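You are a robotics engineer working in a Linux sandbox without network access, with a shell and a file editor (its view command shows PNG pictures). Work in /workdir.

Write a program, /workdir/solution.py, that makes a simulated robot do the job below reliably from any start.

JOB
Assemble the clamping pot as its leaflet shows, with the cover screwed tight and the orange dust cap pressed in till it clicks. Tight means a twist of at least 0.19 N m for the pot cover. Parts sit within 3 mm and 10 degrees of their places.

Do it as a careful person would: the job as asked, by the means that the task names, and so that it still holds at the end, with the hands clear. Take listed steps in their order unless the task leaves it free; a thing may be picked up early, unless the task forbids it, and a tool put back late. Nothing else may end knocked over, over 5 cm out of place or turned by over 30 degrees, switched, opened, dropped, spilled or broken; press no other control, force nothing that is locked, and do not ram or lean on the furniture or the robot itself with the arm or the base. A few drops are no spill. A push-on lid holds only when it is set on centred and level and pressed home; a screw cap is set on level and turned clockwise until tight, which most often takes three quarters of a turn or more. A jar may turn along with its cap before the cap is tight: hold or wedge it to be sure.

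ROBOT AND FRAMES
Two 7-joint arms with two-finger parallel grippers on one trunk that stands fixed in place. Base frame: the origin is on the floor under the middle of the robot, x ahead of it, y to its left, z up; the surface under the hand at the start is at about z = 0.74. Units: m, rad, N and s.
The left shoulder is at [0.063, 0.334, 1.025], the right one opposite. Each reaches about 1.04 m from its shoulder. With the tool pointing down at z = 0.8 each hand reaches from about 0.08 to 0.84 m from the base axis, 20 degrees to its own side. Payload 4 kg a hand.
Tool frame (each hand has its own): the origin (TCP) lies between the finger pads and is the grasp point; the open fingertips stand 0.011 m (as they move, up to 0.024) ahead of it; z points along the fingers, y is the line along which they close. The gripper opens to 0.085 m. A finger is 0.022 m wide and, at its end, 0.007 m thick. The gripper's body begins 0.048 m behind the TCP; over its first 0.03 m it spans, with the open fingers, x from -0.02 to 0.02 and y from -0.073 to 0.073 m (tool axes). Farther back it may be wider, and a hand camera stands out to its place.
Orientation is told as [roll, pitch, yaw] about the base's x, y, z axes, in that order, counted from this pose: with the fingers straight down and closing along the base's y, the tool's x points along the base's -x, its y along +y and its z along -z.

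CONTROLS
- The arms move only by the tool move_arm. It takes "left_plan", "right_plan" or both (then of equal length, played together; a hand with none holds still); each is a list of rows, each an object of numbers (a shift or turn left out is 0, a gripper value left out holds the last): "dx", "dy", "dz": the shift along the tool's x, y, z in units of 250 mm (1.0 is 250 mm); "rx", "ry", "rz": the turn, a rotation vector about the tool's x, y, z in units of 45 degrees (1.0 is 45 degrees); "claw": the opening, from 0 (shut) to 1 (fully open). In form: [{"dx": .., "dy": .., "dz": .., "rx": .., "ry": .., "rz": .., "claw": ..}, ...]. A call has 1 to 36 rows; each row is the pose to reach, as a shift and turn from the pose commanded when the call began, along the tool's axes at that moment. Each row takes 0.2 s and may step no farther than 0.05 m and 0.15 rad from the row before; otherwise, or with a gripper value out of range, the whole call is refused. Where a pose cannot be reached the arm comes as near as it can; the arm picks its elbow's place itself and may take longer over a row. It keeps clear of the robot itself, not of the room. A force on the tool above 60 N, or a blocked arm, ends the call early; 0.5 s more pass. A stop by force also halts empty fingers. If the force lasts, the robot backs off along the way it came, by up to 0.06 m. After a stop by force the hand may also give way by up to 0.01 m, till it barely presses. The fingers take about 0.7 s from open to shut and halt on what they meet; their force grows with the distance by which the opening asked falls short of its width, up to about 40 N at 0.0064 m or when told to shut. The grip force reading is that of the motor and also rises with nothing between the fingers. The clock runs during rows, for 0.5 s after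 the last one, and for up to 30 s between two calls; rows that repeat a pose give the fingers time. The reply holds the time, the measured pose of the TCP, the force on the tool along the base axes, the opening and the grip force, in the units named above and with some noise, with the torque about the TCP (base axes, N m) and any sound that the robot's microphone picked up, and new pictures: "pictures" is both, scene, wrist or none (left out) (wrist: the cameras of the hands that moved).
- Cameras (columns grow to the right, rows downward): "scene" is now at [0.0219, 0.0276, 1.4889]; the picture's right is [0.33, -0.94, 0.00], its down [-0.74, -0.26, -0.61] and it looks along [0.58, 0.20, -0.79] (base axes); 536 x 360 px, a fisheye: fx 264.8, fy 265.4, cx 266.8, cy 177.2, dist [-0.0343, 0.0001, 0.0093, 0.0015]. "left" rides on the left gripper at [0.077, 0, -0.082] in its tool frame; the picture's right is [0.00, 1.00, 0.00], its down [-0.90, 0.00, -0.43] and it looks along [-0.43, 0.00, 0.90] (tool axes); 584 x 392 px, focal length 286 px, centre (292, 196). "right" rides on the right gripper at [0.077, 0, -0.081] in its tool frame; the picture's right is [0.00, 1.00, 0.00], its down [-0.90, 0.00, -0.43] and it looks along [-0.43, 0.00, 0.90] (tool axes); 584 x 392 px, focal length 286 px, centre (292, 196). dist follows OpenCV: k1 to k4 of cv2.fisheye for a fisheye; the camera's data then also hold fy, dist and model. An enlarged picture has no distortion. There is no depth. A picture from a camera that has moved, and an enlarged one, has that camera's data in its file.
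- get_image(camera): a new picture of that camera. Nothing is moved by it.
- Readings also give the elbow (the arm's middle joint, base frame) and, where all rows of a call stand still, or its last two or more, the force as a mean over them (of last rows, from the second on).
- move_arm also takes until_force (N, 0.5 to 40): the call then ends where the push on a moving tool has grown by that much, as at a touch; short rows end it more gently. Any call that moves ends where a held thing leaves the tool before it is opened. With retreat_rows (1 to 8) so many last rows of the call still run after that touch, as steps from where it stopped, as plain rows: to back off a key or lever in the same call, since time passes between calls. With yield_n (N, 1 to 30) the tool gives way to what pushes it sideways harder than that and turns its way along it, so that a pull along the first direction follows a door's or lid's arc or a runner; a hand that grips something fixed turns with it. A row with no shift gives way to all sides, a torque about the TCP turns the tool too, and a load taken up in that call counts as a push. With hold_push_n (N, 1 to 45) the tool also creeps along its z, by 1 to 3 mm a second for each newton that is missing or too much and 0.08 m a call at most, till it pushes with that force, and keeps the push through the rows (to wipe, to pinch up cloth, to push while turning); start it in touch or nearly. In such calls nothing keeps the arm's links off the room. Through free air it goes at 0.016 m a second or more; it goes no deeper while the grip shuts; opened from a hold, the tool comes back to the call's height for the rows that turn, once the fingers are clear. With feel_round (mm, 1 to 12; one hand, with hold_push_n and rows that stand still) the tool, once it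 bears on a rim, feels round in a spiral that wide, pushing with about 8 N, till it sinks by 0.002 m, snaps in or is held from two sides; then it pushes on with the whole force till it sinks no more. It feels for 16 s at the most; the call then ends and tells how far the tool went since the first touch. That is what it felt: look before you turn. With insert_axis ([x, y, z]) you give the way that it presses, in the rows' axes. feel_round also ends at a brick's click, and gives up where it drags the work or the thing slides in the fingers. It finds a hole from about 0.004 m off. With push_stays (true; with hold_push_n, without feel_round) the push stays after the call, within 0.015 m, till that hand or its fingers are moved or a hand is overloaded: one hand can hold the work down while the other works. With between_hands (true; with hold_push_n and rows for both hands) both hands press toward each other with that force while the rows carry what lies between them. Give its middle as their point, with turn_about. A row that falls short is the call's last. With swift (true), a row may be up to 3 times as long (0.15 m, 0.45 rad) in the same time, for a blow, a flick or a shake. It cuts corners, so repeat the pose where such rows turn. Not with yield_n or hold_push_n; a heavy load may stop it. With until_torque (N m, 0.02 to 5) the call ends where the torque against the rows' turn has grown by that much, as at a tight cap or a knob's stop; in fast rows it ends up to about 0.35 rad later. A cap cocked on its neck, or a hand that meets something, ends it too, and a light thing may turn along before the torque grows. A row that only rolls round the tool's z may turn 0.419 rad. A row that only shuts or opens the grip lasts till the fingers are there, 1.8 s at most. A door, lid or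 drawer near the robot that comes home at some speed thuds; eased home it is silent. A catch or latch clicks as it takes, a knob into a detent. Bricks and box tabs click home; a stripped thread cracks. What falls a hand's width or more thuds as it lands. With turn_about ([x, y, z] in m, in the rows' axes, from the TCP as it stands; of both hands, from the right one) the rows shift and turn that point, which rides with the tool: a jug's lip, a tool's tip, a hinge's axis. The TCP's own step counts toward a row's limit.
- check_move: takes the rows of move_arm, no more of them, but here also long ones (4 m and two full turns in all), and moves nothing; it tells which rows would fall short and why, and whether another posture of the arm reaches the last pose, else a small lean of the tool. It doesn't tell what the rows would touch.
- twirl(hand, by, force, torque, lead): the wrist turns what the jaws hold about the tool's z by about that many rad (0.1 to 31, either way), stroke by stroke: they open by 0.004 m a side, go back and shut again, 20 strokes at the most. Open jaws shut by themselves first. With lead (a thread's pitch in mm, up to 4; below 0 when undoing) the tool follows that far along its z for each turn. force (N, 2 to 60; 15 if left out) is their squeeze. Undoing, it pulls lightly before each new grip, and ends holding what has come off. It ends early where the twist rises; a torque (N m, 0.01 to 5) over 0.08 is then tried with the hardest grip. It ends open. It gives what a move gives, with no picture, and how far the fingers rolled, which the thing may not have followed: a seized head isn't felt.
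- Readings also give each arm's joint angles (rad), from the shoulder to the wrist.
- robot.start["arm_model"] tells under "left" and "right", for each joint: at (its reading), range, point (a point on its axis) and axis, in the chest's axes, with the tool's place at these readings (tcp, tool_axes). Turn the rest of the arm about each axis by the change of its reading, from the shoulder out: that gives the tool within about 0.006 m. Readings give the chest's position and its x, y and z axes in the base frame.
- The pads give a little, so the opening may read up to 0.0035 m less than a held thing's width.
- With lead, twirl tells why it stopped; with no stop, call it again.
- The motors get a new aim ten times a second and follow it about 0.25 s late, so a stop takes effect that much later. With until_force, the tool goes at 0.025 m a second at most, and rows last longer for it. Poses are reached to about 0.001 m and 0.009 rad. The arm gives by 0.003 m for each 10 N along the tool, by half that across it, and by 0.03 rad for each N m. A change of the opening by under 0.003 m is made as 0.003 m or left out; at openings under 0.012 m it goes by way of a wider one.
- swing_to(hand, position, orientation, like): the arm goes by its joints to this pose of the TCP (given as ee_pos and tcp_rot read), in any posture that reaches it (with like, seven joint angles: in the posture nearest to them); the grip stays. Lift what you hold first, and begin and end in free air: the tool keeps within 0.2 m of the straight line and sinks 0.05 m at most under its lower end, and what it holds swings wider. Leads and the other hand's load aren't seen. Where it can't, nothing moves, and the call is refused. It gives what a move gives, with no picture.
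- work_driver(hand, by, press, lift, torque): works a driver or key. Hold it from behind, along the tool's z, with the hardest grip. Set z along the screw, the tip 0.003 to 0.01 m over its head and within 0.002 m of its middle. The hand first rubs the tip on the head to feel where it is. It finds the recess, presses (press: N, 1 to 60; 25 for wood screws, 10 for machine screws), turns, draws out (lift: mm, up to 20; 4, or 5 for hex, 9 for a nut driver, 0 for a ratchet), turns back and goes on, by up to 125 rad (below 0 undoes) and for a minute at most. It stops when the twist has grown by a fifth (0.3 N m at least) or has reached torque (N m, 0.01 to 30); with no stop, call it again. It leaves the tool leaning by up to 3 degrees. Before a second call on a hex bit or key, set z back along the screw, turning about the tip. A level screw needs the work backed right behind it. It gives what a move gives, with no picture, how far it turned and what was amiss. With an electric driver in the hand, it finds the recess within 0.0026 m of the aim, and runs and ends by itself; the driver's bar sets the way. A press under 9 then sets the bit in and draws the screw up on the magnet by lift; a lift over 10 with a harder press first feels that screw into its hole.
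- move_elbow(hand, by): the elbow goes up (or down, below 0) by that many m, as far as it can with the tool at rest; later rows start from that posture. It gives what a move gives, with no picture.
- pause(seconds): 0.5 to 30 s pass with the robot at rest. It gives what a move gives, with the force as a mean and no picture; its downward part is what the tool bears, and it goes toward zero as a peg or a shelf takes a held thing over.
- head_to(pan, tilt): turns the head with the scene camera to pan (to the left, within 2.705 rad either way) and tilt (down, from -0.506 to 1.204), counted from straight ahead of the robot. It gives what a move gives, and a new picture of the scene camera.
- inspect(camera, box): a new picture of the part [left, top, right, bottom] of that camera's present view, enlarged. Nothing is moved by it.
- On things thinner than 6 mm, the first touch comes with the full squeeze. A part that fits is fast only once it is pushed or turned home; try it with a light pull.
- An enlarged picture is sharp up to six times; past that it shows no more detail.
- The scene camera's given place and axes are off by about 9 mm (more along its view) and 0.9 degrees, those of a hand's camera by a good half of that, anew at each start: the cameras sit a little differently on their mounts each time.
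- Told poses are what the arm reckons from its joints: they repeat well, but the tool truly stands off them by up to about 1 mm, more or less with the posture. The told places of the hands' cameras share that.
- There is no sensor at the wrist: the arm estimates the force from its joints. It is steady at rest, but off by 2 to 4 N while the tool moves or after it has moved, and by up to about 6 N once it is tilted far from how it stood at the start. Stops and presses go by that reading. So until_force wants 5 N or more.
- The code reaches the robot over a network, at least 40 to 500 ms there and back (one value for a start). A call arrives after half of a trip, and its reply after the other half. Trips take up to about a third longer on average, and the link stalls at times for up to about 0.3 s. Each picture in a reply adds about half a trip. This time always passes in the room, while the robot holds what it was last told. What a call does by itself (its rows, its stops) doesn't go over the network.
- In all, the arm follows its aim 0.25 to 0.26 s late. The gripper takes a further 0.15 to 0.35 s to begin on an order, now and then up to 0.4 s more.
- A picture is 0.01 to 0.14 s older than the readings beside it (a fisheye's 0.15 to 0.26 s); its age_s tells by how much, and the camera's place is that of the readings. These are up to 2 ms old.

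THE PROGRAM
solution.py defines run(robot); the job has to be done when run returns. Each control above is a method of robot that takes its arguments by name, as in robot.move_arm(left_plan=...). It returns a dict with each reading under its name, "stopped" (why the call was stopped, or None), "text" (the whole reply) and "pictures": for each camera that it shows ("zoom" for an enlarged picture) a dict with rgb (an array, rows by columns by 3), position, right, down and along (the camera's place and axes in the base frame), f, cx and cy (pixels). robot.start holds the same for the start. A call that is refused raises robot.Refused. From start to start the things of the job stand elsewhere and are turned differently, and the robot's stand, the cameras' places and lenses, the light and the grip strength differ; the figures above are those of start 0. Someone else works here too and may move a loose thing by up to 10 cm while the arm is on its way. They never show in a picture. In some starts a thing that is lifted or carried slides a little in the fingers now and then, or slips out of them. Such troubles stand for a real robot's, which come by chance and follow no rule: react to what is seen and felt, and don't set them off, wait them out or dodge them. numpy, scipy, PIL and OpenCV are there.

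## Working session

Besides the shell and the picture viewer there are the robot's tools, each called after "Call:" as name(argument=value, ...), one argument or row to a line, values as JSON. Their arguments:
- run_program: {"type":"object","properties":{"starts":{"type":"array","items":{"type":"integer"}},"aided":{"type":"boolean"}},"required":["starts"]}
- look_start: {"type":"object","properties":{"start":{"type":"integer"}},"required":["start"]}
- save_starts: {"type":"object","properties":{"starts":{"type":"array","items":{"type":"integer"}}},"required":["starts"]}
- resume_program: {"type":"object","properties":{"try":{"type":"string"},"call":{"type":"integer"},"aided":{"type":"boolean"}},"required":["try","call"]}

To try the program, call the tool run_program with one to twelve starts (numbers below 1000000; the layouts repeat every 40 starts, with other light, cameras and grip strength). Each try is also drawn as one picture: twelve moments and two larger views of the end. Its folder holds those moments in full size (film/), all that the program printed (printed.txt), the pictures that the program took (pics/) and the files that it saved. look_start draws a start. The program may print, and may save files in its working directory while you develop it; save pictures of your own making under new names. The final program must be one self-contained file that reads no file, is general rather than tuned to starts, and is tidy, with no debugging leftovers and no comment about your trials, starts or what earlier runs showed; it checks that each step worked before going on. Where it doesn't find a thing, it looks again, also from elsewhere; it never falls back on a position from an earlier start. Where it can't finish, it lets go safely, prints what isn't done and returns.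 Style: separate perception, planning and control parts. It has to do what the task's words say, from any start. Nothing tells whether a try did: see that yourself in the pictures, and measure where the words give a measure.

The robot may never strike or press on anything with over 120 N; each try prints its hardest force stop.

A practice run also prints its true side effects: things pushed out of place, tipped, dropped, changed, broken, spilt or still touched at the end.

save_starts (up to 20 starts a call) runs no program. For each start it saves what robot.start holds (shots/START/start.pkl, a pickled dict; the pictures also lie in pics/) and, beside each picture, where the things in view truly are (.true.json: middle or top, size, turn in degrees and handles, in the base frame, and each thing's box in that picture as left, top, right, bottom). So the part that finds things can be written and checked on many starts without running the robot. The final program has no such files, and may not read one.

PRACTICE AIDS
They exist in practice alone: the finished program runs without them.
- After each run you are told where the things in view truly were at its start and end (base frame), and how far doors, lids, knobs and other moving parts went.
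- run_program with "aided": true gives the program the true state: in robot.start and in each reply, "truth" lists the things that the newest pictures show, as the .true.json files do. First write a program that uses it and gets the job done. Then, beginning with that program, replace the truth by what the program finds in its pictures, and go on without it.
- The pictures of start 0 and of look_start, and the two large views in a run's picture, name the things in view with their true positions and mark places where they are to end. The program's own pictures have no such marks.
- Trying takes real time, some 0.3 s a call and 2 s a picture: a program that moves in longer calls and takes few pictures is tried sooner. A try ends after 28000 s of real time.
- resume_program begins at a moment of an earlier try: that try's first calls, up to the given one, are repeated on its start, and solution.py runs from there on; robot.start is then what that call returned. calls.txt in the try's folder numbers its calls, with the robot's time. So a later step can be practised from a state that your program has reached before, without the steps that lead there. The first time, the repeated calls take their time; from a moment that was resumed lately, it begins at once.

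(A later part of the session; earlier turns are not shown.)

```bash
cd /workdir; cat src/20_vision.py
```

```text
# ======================================================================================
# Perception: pictures, and fitting shapes to them
# ======================================================================================


class View:
    """One picture and the camera that took it."""

    def __init__(self, picture):
        axes = np.array([picture["right"], picture["down"], picture["along"]]).T
        self.camera = Pose(picture["position"], Rotation.from_matrix(axes).as_matrix())
        self.focal = np.array([picture["f"], picture.get("fy", picture["f"])])
        self.middle = np.array([picture["cx"], picture["cy"]]) - 0.5
        self.fisheye = picture.get("dist") if picture.get("model") == "fisheye" else None
        self.rgb = cv2.GaussianBlur(picture["rgb"].astype(np.float32), (0, 0), 0.7)
        self.size = np.array(self.rgb.shape[1::-1])

    def pixels(self, seen):
        """Pixels of points given in the camera's own axes."""
        flat = seen[..., :2] / np.maximum(seen[..., 2:], 1e-3)
        if self.fisheye is not None:
            spread = np.linalg.norm(flat, axis=-1, keepdims=True) + 1e-9
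            angle = np.arctan(spread)
            flat = flat / spread * angle * np.polyval([*self.fisheye[::-1], 1], angle**2)
        return flat * self.focal + self.middle

    def project(self, points):
        return self.pixels(self.camera.local(points))

    def scale(self, point):
        """Pixels per metre at a point."""
        return self.focal[0] / max(self.camera.local(point)[2], 0.01)

    def contains(self, pixels, margin=0.0):
        return np.all((pixels > margin) & (pixels < self.size - 1 - margin), axis=-1)

    def shows(self, point, radius):
        """Whether a round thing lies wholly in the picture."""
        return bool(self.contains(self.project(point), radius * self.scale(point)))

    @cached_property
    def bright(self):
        """The picture with its dark tones spread out."""
        return 16 * np.sqrt(self.rgb + 2)

    @cached_property
    def yellow(self):
        return has_colour(self.rgb, YELLOW).astype(np.uint8)

    def silhouette(self, points, margin):
        """A mask of the convex hull of some points, grown by a margin."""
        hull = cv2.convexHull(np.round(self.project(points)).astype(np.int32))
        mask = cv2.fillConvexPoly(np.zeros(self.size[::-1], np.uint8), hull, 1)
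        return cv2.polylines(mask, [hull], True, 1, 1 + int(2 * margin * self.scale(points[0])))

    def along_ray(self, point, z):
        """The point at height z that is seen at the same pixel."""
        ray = point - self.camera.p
        return self.camera.p + ray * (z - self.camera.p[2]) / ray[2]

    def ground_point(self, pixel, z):
        flat = (np.asarray(pixel) - self.middle) / self.focal
        return self.along_ray(self.camera.apply([*flat, 1.0]), z)


def sample(image, pixels):
    return cv2.remap(image, pixels.astype(np.float32), None, cv2.INTER_LINEAR, None, cv2.BORDER_REPLICATE)


def tints(rgb):
    """How much redder, and how much bluer, than green the pixels are (log ratios)."""
    red, green, blue = np.moveaxis(np.log(rgb + 10), -1, 0)
    return red - green, blue - green


def has_colour(rgb, colour):
    (least_red, most_red), (least_blue, most_blue) = colour
    red, blue = tints(rgb)
    return (red > least_red) & (red < most_red) & (blue > least_blue) & (blue < most_blue)


YELLOW = (-0.08, 0.42), (-9, -0.42)
BRASS = (-0.1, 0.42), (-9, -0.1)
ORANGE = (0.45, 1.0), (-0.7, -0.1)
RED = (0.35, 9), (-0.3, 0.3)
BLUE = (-9, -0.12), (0.14, 9)
GREY = (-0.15, 0.15), (-0.14, 0.16)


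class TopView:
    """A view redrawn as a map of a level plane, with x to the right and y downward."""

    def __init__(self, view, z, step, bounds=None):
        if bounds is None:
            corners = [view.ground_point(view.size * (corner + 1) / 2, z)[:2] for corner in CORNERS]
            corners = np.clip(corners, view.camera.p[:2] - 0.45, view.camera.p[:2] + 0.45)
            bounds = corners.min(0), corners.max(0)
        x, y = np.meshgrid(*(np.arange(low, high, step) for low, high in zip(*bounds)))
        self.step, self.points = step, np.stack([x, y, np.full_like(x, z)], axis=-1)
        pixels = view.project(self.points)
        self.valid = view.contains(pixels)
        self.rgb = sample(view.rgb, pixels)

    def read(self, image, points):
        """The values of a map at these places."""
        return sample(image.astype(np.float32), (points[..., :2] - self.points[0, 0, :2]) / self.step)

    def spots(self, radius):
        """Offsets (m, as complex numbers) of the pixels round a place."""
        reach = int(radius / self.step) + 2
        line = np.arange(-reach, reach + 1) * self.step
        return line + 1j * line[:, None]

    def mean(self, image, inner, outer):
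        """For each place, the mean of a map between two distances from it."""
        distance = abs(self.spots(outer))
        band = (distance >= inner) & (distance <= outer)
        return cv2.filter2D(image.astype(np.float32), -1, band / band.sum())

    def ring_likeness(self, radii, blur):
        """For each place, how much of circles with these radii lies on edges (0 to 1)."""
        tones = cv2.GaussianBlur(self.rgb, (0, 0), 0.8)
        slope = cv2.Sobel(tones, -1, 1, 0) + 1j * cv2.Sobel(tones, -1, 0, 1)
        field = (slope**2).sum(-1) * self.valid
        size = cv2.GaussianBlur(abs(field), (0, 0), blur / self.step) + 40.0**2
        spots = self.spots(max(radii))
        band = sum(np.exp(-((abs(spots) - radius) / self.step) ** 2) for radius in radii)
        rings = band / band.sum() * np.exp(2j * np.angle(spots))
        return sum(
            cv2.filter2D(cv2.GaussianBlur(part(field), (0, 0), blur / self.step) / size, -1, part(rings))
            for part in (np.real, np.imag)
        )

    def peaks(self, score, least, spacing, most=6):
        """The highest places of a score, best first, no two closer than `spacing`."""
        score, found = np.where(self.valid, score, 0).astype(np.float32), []
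        while len(found) < most and score.max() > least:
            row, column = np.unravel_index(score.argmax(), score.shape)
            found.append(self.points[row, column])
            cv2.circle(score, (int(column), int(row)), int(spacing / self.step), 0, -1)
        return found


class Match(NamedTuple):
    """Edge points of a shape, and where a view shows them."""

    view: View
    points: np.ndarray
    pixels: np.ndarray
    normals: np.ndarray
    expected: int

    def misses(self, seen):
        """Distances (m) of the points from their edges, for a pose in the camera's axes."""
        points = seen.apply(self.points)
        across = ((self.view.pixels(points) - self.pixels) * self.normals).sum(1)
        return across * points[:, 2] / self.view.focal[0]


def match_edges(view, shape, pose, reach):
    """Looks for an edge within `reach` of each visible edge point of the shape."""
    points, tangents = shape.outline(pose, view.camera.p)
    shown = view.contains(view.project(pose.apply(points)), 3)
    points, tangents = points[shown], tangents[shown]
    if not len(points):
        return Match(view, points, np.zeros((0, 2)), np.zeros((0, 2)), 0)
    pixels = view.project(pose.apply(points))
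    along = unit(view.project(pose.apply(points + 1e-4 * tangents)) - pixels)
    normals = along @ [[0, 1], [-1, 0]]
    reach = max(reach * view.scale(pose.p), 1.5)
    offsets = np.arange(-reach - 1, reach + 1.01, 0.5)
    lines = pixels[:, None] + offsets[:, None] * normals[:, None]
    profile = np.mean([sample(view.rgb, lines + k * along[:, None]) for k in (-1.5, 0, 1.5)], axis=0)
    steep = np.linalg.norm(profile[:, 2:] - profile[:, :-2], axis=2)
    before, here, after, offsets = steep[:, :-2], steep[:, 1:-1], steep[:, 2:], offsets[2:-2]
    merit = np.sqrt(here) * ((here >= before) & (here >= after) & (here > 2.5))
    best = np.arange(len(points)), np.argmax(merit * np.exp(-0.5 * (offsets / reach) ** 2), axis=1)
    bend = np.minimum(before[best] - 2 * here[best] + after[best], -1e-6)
    shift = offsets[best[1]] + 0.25 * (before[best] - after[best]) / bend
    found = merit[best] > 0
    return Match(view, points[found], (pixels + shift[:, None] * normals)[found], normals[found], len(points))


def match_hull(view, shape, pose, reach):
    """Compares how far a shape, and the yellow within `reach` of it, extend in each direction."""
    points, normals = shape.edges[0], circle(8, 0)[1, :, :2]
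    pixels = view.project(pose.apply(points))
    margin = reach + 2 / view.scale(pose.p)
    blob = cv2.findNonZero(view.yellow & view.silhouette(pose.apply(points), margin))
    if blob is None:
        return Match(view, points[:0], normals[:0], normals[:0], len(normals))
    hull = cv2.convexHull(blob)[:, 0]
    farthest = np.argmax(pixels @ normals.T, axis=0)
    seen = hull[np.argmax(hull @ normals.T, axis=0)]
    beyond = ((seen - pixels[farthest]) * normals).sum(1) / view.scale(pose.p)
    found = (beyond < reach + 0.7 / view.scale(pose.p)) & (beyond > -2 * reach) & view.contains(seen, 1)
    return Match(view, points[farthest][found], seen[found], normals[found], len(normals))


def match(view, shape, pose, reach):
    return (match_hull if shape is SPRING else match_edges)(view, shape, pose, reach)


def solve(misses, values, spread, tolerance, rounds=3):
    """Robust least squares; each value is drawn towards zero as its `spread` allows."""
    for _ in range(rounds):
        now = misses(values)
        slopes = np.array([misses(values + 1e-6 * step) - now for step in np.eye(len(values))]) / 1e-6
        weighted = slopes * 0.1 / (tolerance**2 + now**2) / (1 + (now / tolerance / 2) ** 2)
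        pull = 1 / np.square(spread)
        values = values - np.linalg.solve(weighted @ slopes.T + np.diag(pull), weighted @ now + pull * values)
    return values


def fit_pose(views, shape, guess, spread, reach, axes=np.eye(3)):
    """Moves a shape from a guessed pose until its edges lie on those in the views.

    `spread` tells how unsure the guess is, along and about the given axes. Returns the
    pose and the share of its edges that the worst view confirms.
    """

    def moved(values):
        return Pose(guess.p + axes @ values[:3], turn(axes @ values[3:]) @ guess.R)

    def misses(values):
        pose = moved(values)
        return np.concatenate([found.misses(found.view.camera.inverse() @ pose) for found in matches])

    values = np.zeros(6)
    for within in np.geomspace(reach, 0.5 * MM, 7):
        matches = [match(view, shape, moved(values), within) for view in views]
        values = solve(misses, values, np.add(spread, 1e-6), within / 3, rounds=2)
    return moved(values), min(agreement(view, shape, moved(values)) for view in views)


def fit_leaning(views, part, guess, spread, reach):
    """Fits a disc that may lean on something. Of equally good fits, the one nearest the guess wins."""
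    fits = [fit_pose(views, part, guess, [*spread, tilt, tilt, 0.1], reach) for tilt in (0, 0.15)]
    if 0.2 < max(quality for _, quality in fits) < 0.8:
        leaning = [Pose(guess.p, tipped(0.3, k * np.pi / 3) @ guess.R) for k in range(6)]
        fits += [fit_pose(views, part, pose, [*spread, 0.15, 0.15, 0.1], reach) for pose in leaning]
    return max(fits, key=lambda fit: fit[1] - 0.3 * np.linalg.norm(fit[0].axis - guess.axis))


def agreement(view, shape, pose):
    """The share of a shape's edges that the view shows where they should be."""
    found = match(view, shape, pose, 0.5 * MM)
    tolerance = (0.4 if shape is SPRING else 0.2) * MM + 0.5 / view.scale(pose.p)
    return np.sum(abs(found.misses(view.camera.inverse() @ pose)) < tolerance) / max(found.expected, 30)
```

```bash
cd /workdir; cat src/25_finding.py
```

```text
# ======================================================================================
# Perception: finding the board and the parts
# ======================================================================================


def find_board(view):
    """The rough pose of the base, from the blue board in a picture of the head camera."""
    top = TopView(view, BOARD_TOP, 4 * MM, bounds=((0.1, -1.0), (1.3, 1.0)))
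    blue = (has_colour(top.rgb, BLUE) & top.valid).astype(np.uint8)
    outline = largest_patch(top, cv2.morphologyEx(blue, cv2.MORPH_OPEN, np.ones((3, 3))))
    if outline is None:
        return None
    middle, sides, degrees = cv2.minAreaRect(outline)
    if not np.allclose(sorted(sides), 2 * np.array(BOARD_SLAB.half), atol=0.04):
        return None
    axes = turn(UP * wrap(np.radians(degrees + 90 * (sides[0] > sides[1])), np.pi))
    return Pose([*middle, BOARD_TOP] - axes @ [*BOARD_SLAB.at, 0], axes)


def find_leaflet(view, base):
    """Steps that cover the leaflet, which leans back behind the board, in the base's axes."""
    top = TopView(view, TABLE_TOP, 4 * MM, bounds=(base.p[:2] + (0.08, -0.6), base.p[:2] + (0.3, 0.3)))
    paper = (has_colour(top.rgb, GREY) & top.valid & (top.rgb.min(-1) > 110)).astype(np.uint8)
    outline = largest_patch(top, cv2.morphologyEx(paper, cv2.MORPH_CLOSE, np.ones((5, 5))))
    if outline is None or np.ptp(outline[:, 1]) < 0.15:
        return []
    foremost = [(outline[outline[:, 1] == y, 0].min(), y, 0.0) for y in np.unique(outline[:, 1])]
    front = base.local(foremost)

    def on_line(yaw):
        beyond = front @ heading(yaw)
        return front[abs(beyond - np.median(beyond)) < 5 * MM]

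    yaw = max(np.arange(-0.6, 0.6, 0.02), key=lambda yaw: len(on_line(yaw)))
    foot = on_line(yaw) @ turn(UP * yaw)
    half = 0.05, LEAFLET_WIDTH - np.ptp(foot[:, 1]) / 2
    middle = np.array([foot[:, 0].mean() + half[0], foot[:, 1].min() + np.ptp(foot[:, 1]) / 2, 0])
    return [
        Prism(0.0, LEAFLET_HEIGHT * (k + 1) / 5, 0.0, half, (turn(UP * yaw) @ (middle + [0.024 * k, 0, 0]))[:2], yaw)
        for k in range(5)
    ]


def largest_patch(top, mask):
    """The outline (x, y) of the largest patch of a mask, or None."""
    outlines = cv2.findContours(mask, cv2.RETR_EXTERNAL, cv2.CHAIN_APPROX_NONE)[0]
    if not outlines:
        return None
    columns, rows = max(outlines, key=cv2.contourArea)[:, 0].T
    return top.points[rows, columns, :2].astype(np.float32)


def find_base(view, rough):
    """The pose of the base as one close view shows it, or None."""
    top = TopView(view, BOARD_TOP + 22 * MM, MM)
    score = top.ring_likeness([32 * MM], 1.2 * MM) * top.mean(has_colour(top.rgb, GREY), 35 * MM, 50 * MM)
    fits = [
        fit_pose([view], BASE, Pose(point, rough.R).at_height(BOARD_TOP), [5 * MM, 5 * MM, 0.01, 0.015, 0.015, 0.05],
                 4 * MM)
        for point in top.peaks(score, 0.25, 0.03, most=2)
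    ]
    pose, quality = max(fits, key=lambda fit: fit[1], default=(None, 0))
    return pose if quality > 0.4 else None


def calibrate(views, poses):
    """Finds how a hand's camera sits askew on its mount, from views of the base taken all round.

    `poses` are the poses of the base that the single views show. Returns the correction of
    the camera, the pose of the base, and the share of its edges that the views then confirm.
    """
    guess = Pose(np.mean([pose.p for pose in poses], axis=0), turn(UP * poses[0].yaw)).at_height(BOARD_TOP)
    spread = [5 * MM, 5 * MM, 0.01, 0.01, 0.01, 0.01, 0.03, 0.03, 0.1]

    def unpack(values):
        return Pose(values[:3], turn(values[3:6])), guess @ Pose([*values[6:8], 0], turn(UP * values[8]))

    def misses(values):
        skew, base = unpack(values)
        return np.concatenate([found.misses((found.view.camera @ skew).inverse() @ base) for found in matches])

    values = np.zeros(9)
    for reach, tolerance in [(0.5, 20), (0.5, 2), (2, 0.7), (1, 0.3), (0.5, 0.2)]:
        matches = [match(view, BASE, pose, reach * MM) for view, pose in zip(views, poses)]
        values = solve(misses, values, spread, tolerance * MM)
        skew, base = unpack(values)
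        if tolerance < 10:
            poses = [view.camera @ (view.camera @ skew).inverse() @ base for view in views]
    return skew, base, np.mean([agreement(view, BASE, pose) for view, pose in zip(views, poses)])


class Sighting:
    """A part, and where it was last seen or put. One under an overhang has a level `way_in` to it."""

    def __init__(self, part, pose, quality=1.0, way_in=None):
        self.part, self.pose, self.quality, self.way_in = part, pose, quality, way_in

    def solids(self):
        return [prism.placed(self.pose) for prism in self.part.body]

    @property
    def lies(self):
        return self.part in FALLEN_TILTS and self.pose.tilt > np.pi / 4


class Bench:
    """What is known about the work place: its fixed things, the loose parts and the fitted ones.

    `clutter` stands for foreign things round the part in work, `misses` for grips that came to nothing.
    """

    def __init__(self, base, walls):
        self.base, self.walls = base, walls
        self.loose, self.fitted, self.clutter, self.misses = [], [], [], []

    def with_moved(self, seen, there):
        """The bench as it would be with one loose part elsewhere."""
        bench = Bench(self.base, self.walls)
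        bench.loose, bench.fitted = [other for other in self.loose if other is not seen] + [there], self.fitted
        return bench

    def riders(self, seen):
        """The loose parts that lie on a disc, except balls that are in the cage's pockets already."""
        pockets = [seen.pose @ seat for seat in BALL_SEATS] if seen.part is CAGE else []
        return [
            other for other in self.loose
            if other is not seen and not seen.part.small and gap(other.pose.p, seen.pose.p) < seen.part.radius
            and not (other.part is BALL and any(sits_in(other, pocket) for pocket in pockets))
        ]

    def remove(self, seen):
        """Forgets a loose part that is taken away, with all that it carries."""
        self.loose = [other for other in self.loose if gap(other.pose.p, seen.pose.p) > 0.9 * seen.part.radius]

    def solids(self, without=None):
        fixed = [prism.placed(self.base) for prism in BOARD.body + BASE.body + self.walls] + self.clutter
        return fixed + [prism for seen in self.loose + self.fitted if seen is not without for prism in seen.solids()]

    def support(self, points, part):
        """The height of the surface that would bear a part with its middle over these points."""
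        discs = [seen for seen in self.loose + self.fitted if not seen.part.small and seen.part is not part]
        bearers = [(BOARD, self.base), (BASE, self.base)] + [(seen.part, seen.pose) for seen in discs if part.small]
        level = np.full(np.shape(points)[:-1], TABLE_TOP)
        for shape, pose in bearers:
            tops = [np.where(solid.aside(points) < 0, solid.high, 0) for solid in placed(shape.body, pose)]
            surface = np.max(tops, axis=0)
            for hollow in placed(shape.hollows, pose) if part.small else []:
                surface = np.where(hollow.aside(points) < -3.5 * MM, hollow.low, surface)
            level = np.maximum(level, surface)
        return level

    def resting(self, view, point, part, axes=np.eye(3), above=0.0):
        """The pose of a part at rest whose middle, or a point `above` it, is seen at `point`."""
        levels = np.arange(TABLE_TOP + 0.1, TABLE_TOP - 2 * MM, -MM)
        ray = np.array([view.along_ray(point, z) for z in levels + part.stance(axes) + above])
        first = np.argmax(self.support(ray, part) > levels - 0.5 * MM)
        return Pose(ray[first] - UP * above, axes)

    def update(self, view, level=BOARD_TOP):
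        """Replaces what was known about the loose parts in a view by what it shows."""
        self.loose = [seen for seen in self.loose if not view.shows(seen.pose.p, seen.part.radius + 0.012)]
        shown = []
        for finder in (find_discs, find_springs, find_balls):
            for seen in finder(view, self, level):
                if any(same_thing(view, seen, other) for other in shown):
                    continue
                shown.append(seen)
                if not any(other.part is seen.part and same_thing(view, seen, other) for other in self.fitted):
                    self.loose = [other for other in self.loose if not same_thing(view, seen, other)] + [seen]
        return [seen for seen in shown if seen in self.loose]


def placed(prisms, pose):
    return [prism.placed(pose) for prism in prisms]


def same_thing(view, seen, other):
    """Whether two sightings are alike in size and lie on one line of sight."""
    smaller, larger = sorted((seen.part.radius, other.part.radius))
    apart = gap(view.along_ray(seen.pose.p, other.pose.p[2]), other.pose.p)
    return larger < 1.5 * smaller and apart < 1.4 * smaller


# For each disc: the height of its face, the circles on it, its colour and where that shows (mm).
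DISC_LOOKS = {
    CAGE: (5.5, [28.4, 12], BRASS, (13, 27)),
    PISTON: (2.5, [28.4], GREY, (13, 26)),
    COVER: (35, [25, 10.2], GREY, (12, 23)),
    CAP: (0, [15], ORANGE, (0, 12)),
}


def find_discs(view, bench, level):
    """Finds the cage, the piston, the cover and the dust cap by their round edges."""
    found = find_fallen_cap(view, bench, level)
    for part, (face, radii, colour, band) in DISC_LOOKS.items():
        top = TopView(view, level + part.half_height + face * MM, 0.8 * MM)
        tinted = top.mean(has_colour(top.rgb, colour), *np.multiply(band, MM)) > (0.15 if part is CAGE else 0.7)
        score = top.ring_likeness(np.multiply(radii, MM), 1.5 * MM) * tinted
        for point in top.peaks(score, 0.2, part.radius, most=3):
            axes = cage_axes(top, point) if part is CAGE else np.eye(3)
            pose, quality = fit_leaning([view], part, Pose(point - UP * face * MM, axes), [6 * MM, 6 * MM, 8 * MM], 4 * MM)
            if quality > 0.6 and view.shows(pose.p, part.radius / 2):
                found.append(Sighting(part, pose, quality))
    return sorted(found, key=lambda seen: (seen.part is not CAGE, -seen.quality))


def cage_axes(top, middle):
    """How the cage with its middle here is turned, by where its three pockets are."""
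    pockets = top.ring_likeness([6.8 * MM], MM)
    turns = [turn(UP * yaw) for yaw in np.arange(0, 2 * np.pi / 3, 0.04)]
    places = np.array([[middle + axes @ seat.p for seat in BALL_SEATS] for axes in turns])
    return turns[np.argmax(top.read(pockets, places).sum(1))]


CAP_ATTITUDES = [np.eye(3)] + [tipped(tilt, k * np.pi / 15) for tilt, k in product(FALLEN_TILTS[CAP], range(30))]


def find_fallen_cap(view, bench, level):
    """Finds the dust cap lying on its side, by the shape of an orange patch and then by its edges."""
    top, orange = TopView(view, level + 14 * MM, MM), has_colour(view.rgb, ORANGE)
    for point in top.peaks(top.mean(has_colour(top.rgb, ORANGE), 0, 17 * MM), 0.45, 0.03, most=1):
        guesses = [slide(view, bench, CAP, orange, bench.resting(view, point, CAP, axes)) for axes in CAP_ATTITUDES]
        fits = [
            (*fit_pose([view], CAP, guess, [MM, MM, MM, 0.05, 0.05, 0.1], 1.5 * MM), overlap)
            for guess, overlap in sorted(guesses, key=lambda pair: -pair[1])[:6]
        ]
        pose, quality, overlap = max(fits, key=lambda fit: fit[1] + 2 * fit[2])
        seen = Sighting(CAP, pose, quality)
        if seen.lies and quality > 0.4 and overlap > 0.8 and view.shows(pose.p, CAP.radius):
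            return [seen]
    return []


SPRING_ATTITUDES = [np.eye(3)] + [tipped(np.pi / 2, k * np.pi / 12) for k in range(12)]


def find_springs(view, bench, level):
    """Finds the springs, standing or lying, by the shape of the yellow patches."""
    _, labels = cv2.connectedComponents(view.yellow)
    cut_off = np.r_[labels[0], labels[-1], labels[:, 0], labels[:, -1]]
    yellow = view.yellow & ~np.isin(labels, cut_off)
    for seen in bench.loose + bench.fitted:
        if seen.part is CAGE:
            yellow[view.silhouette(seen.pose.apply(CAGE.surface), MM) > 0] = 0
    found = []
    for _ in range(10):
        _, labels, stats, middles = cv2.connectedComponentsWithStats(yellow)
        if len(stats) < 2:
            break
        patch = 1 + np.argmax(stats[1:, cv2.CC_STAT_AREA])
        point = view.ground_point(middles[patch], level + 0.01)
        if stats[patch, cv2.CC_STAT_AREA] < (6 * MM * view.scale(point)) ** 2:
            break
        guesses = [bench.resting(view, point, SPRING, axes) for axes in SPRING_ATTITUDES]
        guess, overlap = max((slide(view, bench, SPRING, yellow, pose) for pose in guesses), key=lambda pair: pair[1])
        pose, quality = fit_pose([view], SPRING, guess, [3 * MM, 3 * MM, MM, 0.03, 0.03, 0.2], 1.5 * MM)
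        if overlap + quality > 0.6:
            found.append(Sighting(SPRING, pose, quality))
            yellow[view.silhouette(pose.apply(SPRING.surface), MM) > 0] = 0
        else:
            yellow[labels == patch] = 0
    return found


def slide(view, bench, part, mask, pose):
    """Slides a part's silhouette to where it best covers a mask; returns pose and overlap."""
    body, halo = (np.max([view.silhouette(pose.apply(rims), by) for rims in part.rims], axis=0) for by in (0, 2 * MM))
    bore = part is SPRING and np.logical_and(*(view.silhouette(pose.apply(circle(3.5, z)[0]), 0) for z in (-11, 11)))
    middle, reach = tuple(np.round(view.project(pose.p))), int((part.radius + 0.01) * view.scale(pose.p))
    pattern = cv2.getRectSubPix(np.float32(2.0 * body - halo - 2.0 * bore), (2 * reach + 1,) * 2, middle)
    window = cv2.getRectSubPix(np.float32(mask), (4 * reach + 1,) * 2, middle)
    _, overlap, _, corner = cv2.minMaxLoc(cv2.matchTemplate(window, pattern, cv2.TM_CCORR))
    point = view.ground_point(view.project(pose.p) + corner - reach, pose.p[2])
    return bench.resting(view, point, part, pose.R), overlap / max(np.sum(pattern > 0), 1)


def find_balls(view, bench, level):
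    """Finds the balls: a glint in the middle of a grey, round patch."""
    top = TopView(view, level + BALL.radius, 0.5 * MM)
    whiteness = top.rgb.min(-1)
    glint = top.mean(whiteness, 0, 1.1 * MM)
    around = cv2.dilate(glint, np.uint8(abs(abs(top.spots(4 * MM)) - 3.9 * MM) < 0.3 * MM))
    rounded = cv2.dilate(top.ring_likeness([4.6 * MM, 6 * MM], 0.5 * MM), np.ones((7, 7))) > 0.33
    grey = (top.mean(has_colour(top.rgb, GREY), 1.5 * MM, 3.2 * MM) > 0.85) & (glint > 120)
    pins = bench.base.apply(np.c_[PINS, [11.4, 11.4]] * MM)
    found = []
    for point in top.peaks((glint - around) / (glint + 30) * rounded * grey, 0.17, 8 * MM):
        if all(gap(view.along_ray(point, pin[2]), pin) > 4 * MM for pin in pins):
            guess = bench.resting(view, point, BALL)
            pose, quality = fit_pose([view], BALL, guess, [2 * MM, 2 * MM, 0, 0, 0, 0], 1.5 * MM)
            if quality > 0.35:
                found.append(Sighting(BALL, bench.resting(view, pose.p, BALL), quality))
    return found


def centre_ball(view, middle, along, across):
    """Shifts a ball by up to two vectors, either way, to where its contour shows best; returns place and contrast."""
    steps = np.linspace(-1, 1, 33)
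    places = np.array([middle + a * along + b * across for a, b in product(steps, steps)])
    facing = circle(1, 0)[0] @ turn(arc_between(UP, unit(view.camera.p - middle))).T
    inner, outer = (sample(view.bright, view.project(places[:, None] + radius * facing)) for radius in (5.4, 6.5))
    contrast = np.tanh(np.linalg.norm(inner - outer, axis=-1) / 30).mean(1)
    return places[contrast.argmax()], float(contrast.max())


def find_tucked_ball(view, bench, point):
    """Finds a ball in the shade near a point, in a view from low down: a grey glint in a dark disc."""
    size = view.scale(point) * MM
    tones = cv2.GaussianBlur(view.bright, (0, 0), 1.2 * size)
    whiteness = tones.min(-1)
    peaks = (whiteness == cv2.dilate(whiteness, np.ones((int(6 * size),) * 2))) & (np.ptp(tones, axis=-1) < 22)
    ring, found = circle(8.5, 0)[:1, :, :2] / MM * size, []
    for row, column in np.argwhere(peaks):
        glint = whiteness[row, column] - np.percentile(sample(whiteness, ring + [column, row]), 80)
        middle = view.ground_point([column, row], TABLE_TOP + BALL.radius)
        if glint > 20 and gap(middle, point) < 0.09:
            ahead = heading(bearing(middle - view.camera.p))
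            middle, contrast = centre_ball(view, middle, 10 * MM * ahead, 4 * MM * cross(UP, ahead))
            if contrast > 0.55 and bench.support(middle, BALL) == TABLE_TOP and view.shows(middle, BALL.radius):
                found.append(Sighting(BALL, Pose(middle), contrast, way_in=0.035 * ahead))
    return max(found, key=lambda seen: seen.quality, default=None)


def find_clutter(view, bench, seen):
    """Boxes that fence off the red and the bright grey things on the table round a part."""
    bounds = seen.pose.p[:2] - seen.part.radius - 0.04, seen.pose.p[:2] + seen.part.radius + 0.04
    top = TopView(view, TABLE_TOP + 12 * MM, MM, bounds)
    foreign = top.valid & (has_colour(top.rgb, RED) | has_colour(top.rgb, GREY) & (top.rgb.min(-1) > 130))
    for solid in bench.solids():
        foreign &= solid.aside(top.points) > 3 * MM
    points, boxes = top.points[cv2.morphologyEx(np.uint8(foreign), cv2.MORPH_OPEN, np.ones((4, 4))) > 0], []
    while len(points) and len(boxes) < 5:
        nearest = points[np.argmin(np.linalg.norm((points - seen.pose.p)[:, :2], axis=1))]
        away = bearing(nearest - seen.pose.p)
        boxes.append(Prism(TABLE_TOP, TABLE_TOP + 22 * MM, 0.0, (0.01, 0.015), (nearest + 0.01 * heading(away))[:2], away))
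        points = points[boxes[-1].aside(points) > 2 * MM]
    return boxes


def measure(from_above, close_up, bench, seen):
    """Refines a sighting from two directions. A part that is all but level on its support is made so."""
    part, views = seen.part, [from_above, close_up]
    spread = [3 * MM, 3 * MM, 4 * MM]
    if part.small:
        tilt = 0.15 if part is SPRING else 0.0
        pose, _ = fit_pose(views, part, seen.pose, [*spread, tilt, tilt, 0.1], 2.5 * MM)
    else:
        pose, _ = fit_leaning(views, part, seen.pose, spread, 2.5 * MM)
    axis = -pose.axis if pose.axis[2] < 0 else pose.axis
    level = unit(axis * [1, 1, 0]) if seen.lies else UP
    flat = Pose(pose.p, turn(arc_between(axis, level)) @ pose.R)
    flat = flat.at_height(float(bench.support(pose.p, part)) + part.stance(flat.R))
    if np.linalg.norm(axis - level) < (0.12 if part.small else 0.07) and abs(flat.p[2] - pose.p[2]) < 3 * MM:
        pose, _ = fit_pose(views, part, flat, [2 * MM, 2 * MM, 0, 0, 0, 0.1], MM)
    near, quality = fit_pose([close_up], part, pose, [MM, MM, 0, 0, 0, 0], MM)
    return Sighting(part, Pose((pose.p + near.p) / 2, pose.R), quality)


def measure_in_hand(view, part, tool, held):
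    """Where a part sits in the fingers, given where it was gripped; also returns the fit's quality."""
    gripped = tool @ held
    if part is BALL:
        middle, contrast = centre_ball(view, gripped.p, 5 * MM * tool.R[:, 0], 2.5 * MM * tool.R[:, 1])
        return Pose(tool.local(middle), held.R), contrast

    def best_fit(guesses, spread, reach):
        fits = [fit_pose([view], part, guess, spread, reach, tool.R) for guess in guesses]
        return max(fits, key=lambda fit: fit[1] - 20 * np.linalg.norm(fit[0].p - gripped.p))

    beside = [gripped.shifted(tool.R[:, :2] @ corner * 1.2 * MM) for corner in CORNERS]
    pose, quality = best_fit([gripped] + beside, [0.7 * MM, 0.7 * MM, 0.1 * MM, 0, 0, 0], 1.5 * MM)
    if quality < 0.75:
        sunk = [Pose(gripped.p - UP * depth * MM, turn(tilt * tool.R[:, 1]) @ gripped.R)
                for depth, tilt in product((0, 4, 8), (0, 0.3, -0.3))]
        slid, better = best_fit(sunk, [1.2 * MM, 1.2 * MM, 4 * MM, 0, 0.15, 0], 3 * MM)
        if better > quality + 0.2:
            pose, quality = slid, better
    return tool.inverse() @ pose, quality


def height_over(view, part, seat):
    """How high a part stands over its seat, from a slanting view; None if it isn't seen there."""
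    spread = [0.3 * MM, 0.3 * MM, 4 * MM, 0.05, 0.05, 0]
    fits = [fit_pose([view], part, seat.raised(by * MM), spread, 2.5 * MM) for by in (0, 4)]
    pose, quality = max(fits, key=lambda fit: fit[1])
    return pose.p[2] - seat.p[2] if quality > 0.4 else None


def between_pads(held):
    """A pose in the tool's axes as the closing pads leave it: centred and square between them."""
    square = turn(arc_between(held.axis, unit(held.axis * [1, 0, 1])))
    return Pose(held.p * [1, 0, 1], square @ held.R)


def sits_in(seen, seat):
    """Whether a part seen from above is in a seat."""
    askew = abs(wrap(seen.pose.yaw - seat.yaw, 2 * np.pi / 3)) if seen.part is CAGE else 0.0
    return gap(seen.pose.p, seat.p) < 2.6 * MM and seen.pose.tilt < 0.12 and askew < 0.14
```

```bash
cd /workdir; cat src/30_planning.py
```

```text
# ======================================================================================
# Planning: reach, clearance, grips and ways
# ======================================================================================

UPPER_ARM, FOREARM, WRIST_TO_TCP = 0.4208, 0.3143, 0.3095
FULL_OPENING = 0.085
FINGER_HALF_WIDTH = 11 * MM


class Reach:
    """What one arm can do with its elbow up. `barred` lists places to which its wrist didn't get."""

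    def __init__(self, shoulder):
        self.shoulder, self.barred = shoulder, []

    def wrist(self, tool):
        """Where the wrist is, counted from the shoulder."""
        return tool.p - WRIST_TO_TCP * tool.axis - self.shoulder

    def azimuth(self, point):
        return bearing(point - self.shoulder)

    def posture(self, tool):
        """Distance from shoulder to wrist, and the three wrist angles, for a pose of the tool."""
        span = self.wrist(tool)
        stretch = float(np.linalg.norm(span))
        droop = np.arccos(np.clip((stretch**2 + FOREARM**2 - UPPER_ARM**2) / (2 * stretch * FOREARM), -1, 1))
        slope = np.arcsin(span[2] / stretch) - droop
        forearm = np.cos(slope) * heading(bearing(span)) + np.sin(slope) * UP
        hinge, level = unit(cross(forearm, tool.axis)), heading(bearing(span) + np.pi / 2)
        swivel = np.arctan2(cross(level, hinge) @ forearm, level @ hinge)
        roll = np.arctan2(cross(hinge, tool.R[:, 1]) @ tool.axis, -tool.R[:, 1] @ hinge)
        return stretch, swivel, np.arccos(np.clip(forearm @ tool.axis, -1, 1)), roll

    def strain(self, tool, headroom=0.07):
        """How awkward it is to hold a pose and to rise from it; infinite where that can't be done."""
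        _, swivel, bend, roll = self.posture(tool)
        wrist = self.wrist(tool)
        stretch, across = np.linalg.norm(wrist + UP * headroom), -bearing(wrist) * np.sign(self.shoulder[1])
        placed_well = np.hypot(*wrist[:2]) > 0.28 and stretch < 0.722 and across < 1.3
        turned_well = 0.35 < bend < 1.85 and abs(roll) < 2.55 and abs(swivel) < 1.9
        if not (placed_well and turned_well) or any(np.linalg.norm(wrist - place) < 0.04 for place in self.barred):
            return np.inf
        return 20 * max(stretch - 0.68, 0) + 4 * max(across - 1.1, 0) + 0.12 * roll**2 + 0.3 * swivel**2


def tip_ahead(width):
    """How far the fingertips stand ahead of the TCP at an opening."""
    return np.sqrt(0.05715**2 - (width / 2 - 0.0055) ** 2) - 0.0326


# Cross sections of a finger (mm): distance from its tip, thickness, half width.
FINGER = [(0, 7.2, 11), (2.5, 7.4, 11), (5, 7.8, 11), (7.5, 10.5, 11), (10, 13.5, 11), (14, 15.5, 11),
          (20, 16.5, 11), (28, 18, 12), (38, 22, 13), (48, 32, 14), (58, 34, 20)]
# Cross sections of the body, the wrist and the camera (mm, tool axes): half sides, z and middle.
HAND_BODY = [((20, 73), -48, (0, 0)), ((40, 73), -78, (0, 0)), ((42, 48), -120, (0, 0)), ((47, 47), -170, (0, 0)),
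             ((50, 50), -230, (0, 0)), ((65, 65), -310, (0, 0)), ((22, 28), -74, (80, 0)), ((26, 28), -112, (86, 0))]


@cache
def hand_points(opening, grip):
    """Points on the hand, in the tool's axes, as it closes from `opening` to `grip`."""
    sections = [rectangle(half, z, at, 7)[0] for half, z, at in HAND_BODY]
    for back, thickness, half_width in FINGER:
        for side in (-1, 1):
            at = 0, side * (opening / MM + thickness) / 2
            sections.append(rectangle((half_width, thickness / 2), tip_ahead(grip) / MM - back, at, 4)[0])
    return np.vstack(sections)


def clearance(solids, tools, points, enough):
    """For each pose of the tool, the room (up to `enough`) round points that ride with it.

    All that lies under a solid counts as solid, so a pose with room can be reached from straight
    above. Room above a solid counts double, as heights are known best and felt for.
    """
    world = np.array([tool.apply(points) for tool in tools])
    room = np.minimum(2 * (world[..., 2].min(1) - TABLE_TOP), enough)
    lowest, middle = world[..., 2].min(0), world.mean((0, 1))
    spread = np.linalg.norm((world - middle)[..., :2], axis=-1).max(0)
    for solid in solids:
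        near = world[:, (lowest < solid.high + enough) & (spread + enough > solid.aside(middle))]
        if near.size:
            aside, above = solid.aside(near), 2 * (near[..., 2] - solid.high)
            apart = np.hypot(np.maximum(aside, 0), np.maximum(above, 0)) + np.minimum(np.maximum(aside, above), 0)
            room = np.minimum(room, apart.min(1))
    return room


class Grip(NamedTuple):
    """A way to hold a part: the poses of the tool that give it, and what speaks against it."""

    cost: float
    opening: float
    tools: list


class Move(NamedTuple):
    """One arm takes a part at `pick` and lets it go at `goal`, with the tool at `place`.

    `replan` gives the same errand anew for that arm, once the part has been measured better.
    """

    merit: float
    arm: "Arm"
    seen: Sighting
    opening: float
    pick: Pose
    place: Pose
    goal: Pose
    replan: Callable
    final: bool = False


YAWS = np.arange(36) * np.pi / 18
PITCHES = np.arange(-5, 6) * 0.15
LEAST_ROOM = 0.7 * MM
STEEP_PITCH = np.radians(60)
LOW_SIGHT = np.radians(66)


def openings(part):
    """Openings before a grip, with their costs."""
    margins = [(0, 10), (1.0, 6), (2.0, 4)] if part.small else [(0, 15), (1.2, 8)]
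    return [(cost, part.grip + margin * MM) for cost, margin in margins]


def grips_from_above(seen):
    """Grips across a part whose axis points more or less up, cheapest first."""
    part, pose = seen.part, seen.pose
    upright = Pose(pose.p, turn(arc_between(UP, pose.axis * np.sign(pose.axis[2]))))
    yaws = YAWS if seen.way_in is None else bearing(seen.way_in) + np.array([0, np.pi])
    asides = (0, 3, -3, 6, -6, 8, -8, 10, -10) if part.small else (0,)
    priced = []
    for (cost, opening), (tips, shallow), pitch, aside in product(openings(part), part.tips.items(), PITCHES, asides):
        lowest_corner = tips * MM - (FINGER_HALF_WIDTH - aside * MM * np.sign(pitch)) * abs(np.sin(pitch))
        off_middle = abs((-tips if part is BALL else 4) * np.sin(pitch) - aside)
        if lowest_corner > part.ledge + 0.4 * MM and off_middle < 8.2:
            priced.append((cost + shallow + 5 * abs(pitch) + 0.2 * off_middle, opening, tips, pitch, aside))
    for cost, opening, tips, pitch, aside in sorted(priced):
        back = Pose([aside * MM, 0, -tip_ahead(part.grip)])
        yield Grip(cost, opening, [upright @ Pose(UP * tips * MM, attitude(yaw, pitch)) @ back for yaw in yaws])


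def grips_of_lying(seen):
    """Grips straight down on a lying spring, cheapest first."""
    yaws = bearing(seen.pose.axis) + np.array([0, np.pi])
    choices = product(openings(SPRING), (-3, -1), (0, 0.2, -0.2, 0.4, -0.4), (0, 5, -5, 10, -10))
    priced = [(cost + 0.6 * (tips + 3) + 5 * abs(pitch) + 0.15 * abs(aside), opening, tips, pitch, aside)
              for (cost, opening), tips, pitch, aside in choices]
    for cost, opening, tips, pitch, aside in sorted(priced):
        back = Pose([aside * MM, 0, -tip_ahead(SPRING.grip)])
        yield Grip(cost, opening, [Pose(seen.pose.p + UP * tips * MM, attitude(yaw, pitch)) @ back for yaw in yaws])


def grips_to_raise(seen):
    """Slanting grips on one end of a lying spring, from which the hand can stand it on the other."""
    corner = Pose([FINGER_HALF_WIDTH, 0, -tip_ahead(SPRING.grip)])
    yaws = bearing(seen.pose.axis) + np.array([0, np.pi])
    tools = [Pose(seen.pose.p + 5 * MM * heading(yaw) - 4.3 * MM * UP, attitude(yaw, STEEP_PITCH)) for yaw in yaws]
    yield Grip(0.0, SPRING.grip + 10 * MM, [tool @ corner for tool in tools])


def grips_on_head(seen):
    """Slanting grips on a fallen dust cap, with one corner of the fingertips close to its flange."""
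    axes, yaw = turn(arc_between(UP, seen.pose.axis)), bearing(seen.pose.axis)
    pads = [Pose([side * (FINGER_HALF_WIDTH - 4.2 * MM), 0, 4.2 * MM - tip_ahead(CAP.grip)]) for side in (-1, 1)]
    for slant, height in [(0.5, 7), (0.75, 7), (1.0, 7), (1.25, 7), (1.55, 7), (1.85, 8.5)]:
        head, leans = seen.pose.apply(UP * height * MM), [attitude(yaw, -slant), attitude(yaw + np.pi, slant)]
        yield Grip(slant, CAP.grip + 15 * MM, [Pose(head, axes @ lean) @ pad for lean, pad in zip(leans, pads)])


# For a fallen part: the grips that stand it up, and those that lay it down elsewhere.
FALLEN_GRIPS = {SPRING: (grips_to_raise, grips_of_lying), CAP: (grips_on_head, grips_on_head)}


def goal_poses(seen, pick, target):
    """The poses that a part gripped at `pick` may take at a target, turned about the vertical."""
    axis = seen.pose.axis
    if target.tilt > np.pi / 4:
        swung = turn(UP * (bearing(target.axis) - bearing(axis))) @ seen.pose.R
        axes = turn(arc_between(swung[:, 2], target.axis)) @ swung
        return [Pose(target.p, turn(UP * yaw) @ axes) for yaw in ((0, np.pi) if seen.part is SPRING else (0,))]
    if seen.part is SPRING and axis @ pick.axis > 0:
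        axis = -axis
    axes = turn(arc_between(axis, target.axis)) @ seen.pose.R
    if seen.part is CAGE:
        return [Pose(target.p, turn(UP * yaw) @ target.R) for yaw in YAWS[::12]]
    return [Pose(target.p, turn(UP * yaw) @ axes) for yaw in YAWS]


def approach_effort(bench, arm, tool):
    """The cost of bringing an arm to a grip; one like a grip that has missed costs more."""
    alike = sum(gap(tool.p, miss.p) < 0.02 and abs(tool.R[:, 1] @ miss.R[:, 1]) > 0.8 for miss in bench.misses)
    return 0.25 * angle_between(arm.aim.R, tool.R) + 0.8 * arm.parked + 3 * alike


def plan_transfer(bench, arms, seen, target, grips):
    """The best move that takes a part to a target with one of these grips, or None."""
    solids, part, best = bench.solids(without=seen), seen.part, None
    if seen.way_in is not None:
        solids += placed(solids, Pose(seen.way_in))

    def rate(arm, tools, points, enough, effort):
        merits = np.array([-arm.reach.strain(tool) - effort(tool) for tool in tools])
        able = np.flatnonzero(np.isfinite(merits))
        if len(able):
            room = clearance(solids, [tools[k] for k in able], points, enough)
            merits[able] += np.where(room < LEAST_ROOM, -np.inf, (room - enough) / MM)
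        return merits

    arms = [arm for arm in arms if max(gap(arm.reach.shoulder, p) for p in (seen.pose.p, target.p)) < 0.92]
    for grip in grips(seen):
        if best and best.merit > -grip.cost - 0.5:
            break
        points = hand_points(grip.opening, part.grip)
        for arm in arms:
            picks = rate(arm, grip.tools, points, 4 * MM, lambda tool: approach_effort(bench, arm, tool))
            for k in np.argsort(-picks)[: 8 if part is CAGE else 1]:
                if not np.isfinite(picks[k]):
                    break
                pick = grip.tools[k]
                goals, hold = goal_poses(seen, pick, target), seen.pose.inverse() @ pick
                parting = hand_points(parting_width(part), part.grip)
                places = rate(arm, [goal @ hold for goal in goals], parting, 3 * MM,
                              lambda tool: 0.1 * angle_between(pick.R, tool.R))
                merit, goal = picks[k] + places.max() - grip.cost, goals[places.argmax()]
                if np.isfinite(merit) and (best is None or merit > best.merit):
                    replan = partial(plan_transfer, bench, [arm], seen, target, grips)
                    best = Move(merit, arm, seen, grip.opening, pick, goal @ hold, goal, replan)
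    return best


def parting_width(part):
    """How far the fingers open to let a part go."""
    return part.grip + (6 if part.small else 10) * MM


def free_spots(bench, arms, seen):
    """Places on the board with room round them and in reach of both arms, best first."""
    x, y = np.meshgrid(np.arange(-0.15, 0.1, 0.02), np.arange(-0.28, 0.29, 0.02))
    spots = bench.base.apply(np.stack([x.ravel(), y.ravel(), 0 * x.ravel()], axis=1))
    slab, *solids = bench.solids(without=seen)
    room = np.min([-slab.aside(spots) + 0.01] + [solid.aside(spots) for solid in solids], axis=0) - seen.part.radius
    far = np.max([np.linalg.norm((spots - arm.reach.shoulder)[:, :2], axis=1) for arm in arms], axis=0)
    merits = np.minimum(room, 0.05) - 0.4 * np.maximum(far - 0.67, 0) - 0.02 * np.linalg.norm(spots - seen.pose.p, axis=1)
    chosen = []
    for k in np.argsort(-merits):
        if len(chosen) < 6 and room[k] > 0.012 and all(gap(spots[k], spot) > 0.05 for spot in chosen):
            chosen.append(spots[k])
    return chosen


def plan_set_aside(bench, arms, seen, grips, seat=None):
    """A move that stands a part on a free spot, from which one more can take it to a given seat."""
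    for spot in free_spots(bench, arms, seen):
        move = plan_transfer(bench, arms, seen, Pose(spot + UP * seen.part.half_height), grips)
        if move and (seat is None or plan_onward(bench, arms, seen, move.goal, seat)):
            return move
    return None


def plan_onward(bench, arms, seen, pose, seat):
    """The move to the seat that would follow once a part stands at `pose`."""
    there = Sighting(seen.part, pose)
    return plan_transfer(bench.with_moved(seen, there), arms, there, seat, grips_from_above)


def plan_raising(bench, arms, seen, seat):
    """A move that stands a fallen part up, or first lays it where and how that can be done."""
    part, (to_raise, to_lay) = seen.part, FALLEN_GRIPS[seen.part]
    if part is CAP or (abs(seen.pose.p[2] - SPRING.radius - BOARD_TOP) < 2 * MM and seen.pose.tilt > 1.5):
        move = plan_set_aside(bench, arms, seen, to_raise, seat)
        if move and move.merit > -6:
            return move
    for spot in free_spots(bench, arms, seen):
        options = []
        for yaw in YAWS[:18:2] if part is SPRING else YAWS[::3]:
            axes = tipped(FALLEN_TILTS[part][0], yaw)
            there = Sighting(part, Pose(spot + UP * part.stance(axes), axes))
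            raising = plan_set_aside(bench.with_moved(seen, there), arms, there, to_raise)
            if raising and raising.merit > -5:
                options.append((raising.merit, there.pose))
        for _, pose in sorted(options, key=lambda option: -option[0]):
            move = plan_transfer(bench, arms, seen, pose, to_lay)
            if move:
                return move
    return None


def plan_next_move(bench, arms, seen, seat):
    """The next move on a part's way to its seat; that may be to clear another part off it."""
    others = sorted((other for other in bench.loose if other is not seen), key=lambda other: gap(other.pose.p, seen.pose.p))
    riders = bench.riders(seen)
    if not riders:
        if seen.lies:
            move = plan_raising(bench, arms, seen, seat)
        else:
            move = plan_transfer(bench, arms, seen, seat, grips_from_above)
            if move is None or move.merit < -5:
                relay = plan_set_aside(bench, arms, seen, grips_from_above, seat)
                if relay and (move is None or relay.merit > move.merit + 2):
                    return relay
            move = move and move._replace(final=True)
        if move:
            return move
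    for other in riders or others:
        if gap(other.pose.p, seen.pose.p) < other.part.radius + seen.part.radius + 0.025:
            move = plan_raising(bench, arms, other, None) if other.lies else plan_set_aside(bench, arms, other, grips_from_above)
            if move:
                return move
    return None


def tool_for(goal, tool, held, part):
    """The pose of the tool nearest in attitude to `tool` that brings a held part to its goal."""
    axes = turn(arc_between(tool.R @ held.axis, goal.axis)) @ tool.R
    if part is CAGE:
        axes = turn(UP * wrap(goal.yaw - bearing(axes @ held.R[:, 0]), 2 * np.pi / 3)) @ axes
    return Pose(goal.p - axes @ held.p, axes)


def plan_view(arm, solids, point, distance, yaw, slant, pitch):
    """A pose of the tool from which its camera sees a point, `slant` short of the tool's axis, or None.

    The tool leans where the point is far or near, and keeps farther off where things are in the way.
    """
    points = hand_points(FULL_OPENING, FULL_OPENING)
    for farther, lean in product((0, 0.03, 0.06), sorted(np.arange(-8, 13) * 0.06, key=abs)):
        axes = turn(-lean * heading(arm.reach.azimuth(point) + np.pi / 2)) @ attitude(yaw, pitch)
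        sight = axes @ [-np.sin(slant), 0, np.cos(slant)]
        tool = Pose(point - (distance + farther) * sight - axes @ arm.mount.p, axes)
        if np.isfinite(arm.reach.strain(tool, 0.02)) and clearance(solids, [tool], points, 0.02)[0] > 0.015:
            return tool
    return None


def plan_low_view(arms, solids, point, yaw):
    """An arm and a pose of its tool from which its camera sees a point from low down, looking towards `yaw`."""
    points, options = hand_points(FULL_OPENING, FULL_OPENING), []
    sight = np.sin(LOW_SIGHT) * heading(yaw) - np.cos(LOW_SIGHT) * UP
    for arm, lean, aside, twist in product(arms, np.arange(0.2, 1.1, 0.15), (-0.8, -0.4, 0, 0.4, 0.8), YAWS[::2]):
        axes = turn(-lean * heading(yaw + aside + np.pi / 2)) @ attitude(twist)
        column, row = arm.lens.pixels(sight @ axes @ arm.mount.R) / arm.lens.size
        if 0.17 < column < 0.83 and 0.17 < row < 0.45:
            for distance in (0.22, 0.26, 0.3, 0.35):
                tool = Pose(point - distance * sight - axes @ arm.mount.p, axes)
                options.append((arm.reach.strain(tool) + 10 * distance + 0.5 * arm.parked, arm, tool))
    for cost, arm, tool in sorted(options, key=lambda option: option[0]):
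        if np.isfinite(cost) and clearance(solids, [tool], points, 0.02)[0] > 0.015:
            return arm, tool
    return None


def raised_clear(solids, tool, points, room, least):
    """The pose straight above `tool`, by `least` or more, at which the points have this much room."""
    above = [tool.raised(rise) for rise in np.arange(least, 0.15, 2 * MM)]
    clear = clearance(solids, above, points, room) >= room
    return above[np.argmax(clear)] if clear.any() else above[0]


def between(reach, start, goal, step):
    """Poses from start to goal at most `step` apart, turning the way round that the wrist allows."""
    (lean_from, yaw_from), (lean_to, yaw_to) = lean_and_yaw(start.R), lean_and_yaw(goal.R)

    def line(spin):
        swing = abs(spin) + np.linalg.norm(lean_to - lean_from)
        count = int(np.ceil(max(np.linalg.norm(goal.p - start.p) / step, swing / 0.14, 1)))
        return [
            Pose(start.p + k * (goal.p - start.p), turn(lean_from + k * (lean_to - lean_from)) @ attitude(yaw_from + k * spin))
            for k in np.arange(1, count + 1) / count
        ]

    spin = wrap(yaw_to - yaw_from)
    roll = np.unwrap([reach.posture(pose)[3] for pose in [start] + line(spin)])[-1]
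    return line(spin + wrap(roll) - roll)


def least_heights(solids, tools, points, aside, above):
    """For each pose of the tool, the lowest height at which points that ride with it pass over all solids."""
    world = np.array([tool.apply(points) for tool in tools])
    ground = np.full(world.shape[:2], TABLE_TOP)
    for solid in solids:
        ground = np.maximum(ground, np.where(solid.aside(world) < aside, solid.high, 0))
    return np.array([tool.p[2] for tool in tools]) + (ground + above - world[..., 2]).max(1)


def plan_route(reach, solids, start, goal, points, step, above):
    """Poses along a low way from start to goal, on which the points stay well above all solids.

    The way bends towards the robot where it would else have to climb.
    """
    options = []
    for bend in (0, 0.06, 0.12, 0.18):
        corners = [start, start.shifted([-bend, 0, 0]), goal.shifted([-bend, 0, 0]), goal] if bend else [start, goal]
        way = [start] + [pose for a, b in zip(corners, corners[1:]) for pose in between(reach, a, b, step)]
        needed = np.maximum(least_heights(solids, way, points, 0.01 + step / 2, above), min(start.p[2], goal.p[2]))
        climb = max(needed.max() - max(start.p[2], goal.p[2]) - 0.04, 0)
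        needed[[0, -1]] = np.maximum(needed[[0, -1]], [start.p[2], goal.p[2]])
        rows = np.arange(len(way))
        heights = (needed - 0.7 * step * abs(rows - rows[:, None])).max(1)
        options.append((climb + bend / 10, [pose.at_height(z) for pose, z in zip(way, heights)]))
        if not climb:
            break
    way = min(options, key=lambda option: option[0])[1]
    return between(reach, start, way[0], step / 2) + way + between(reach, way[-1], goal, step / 2)
```

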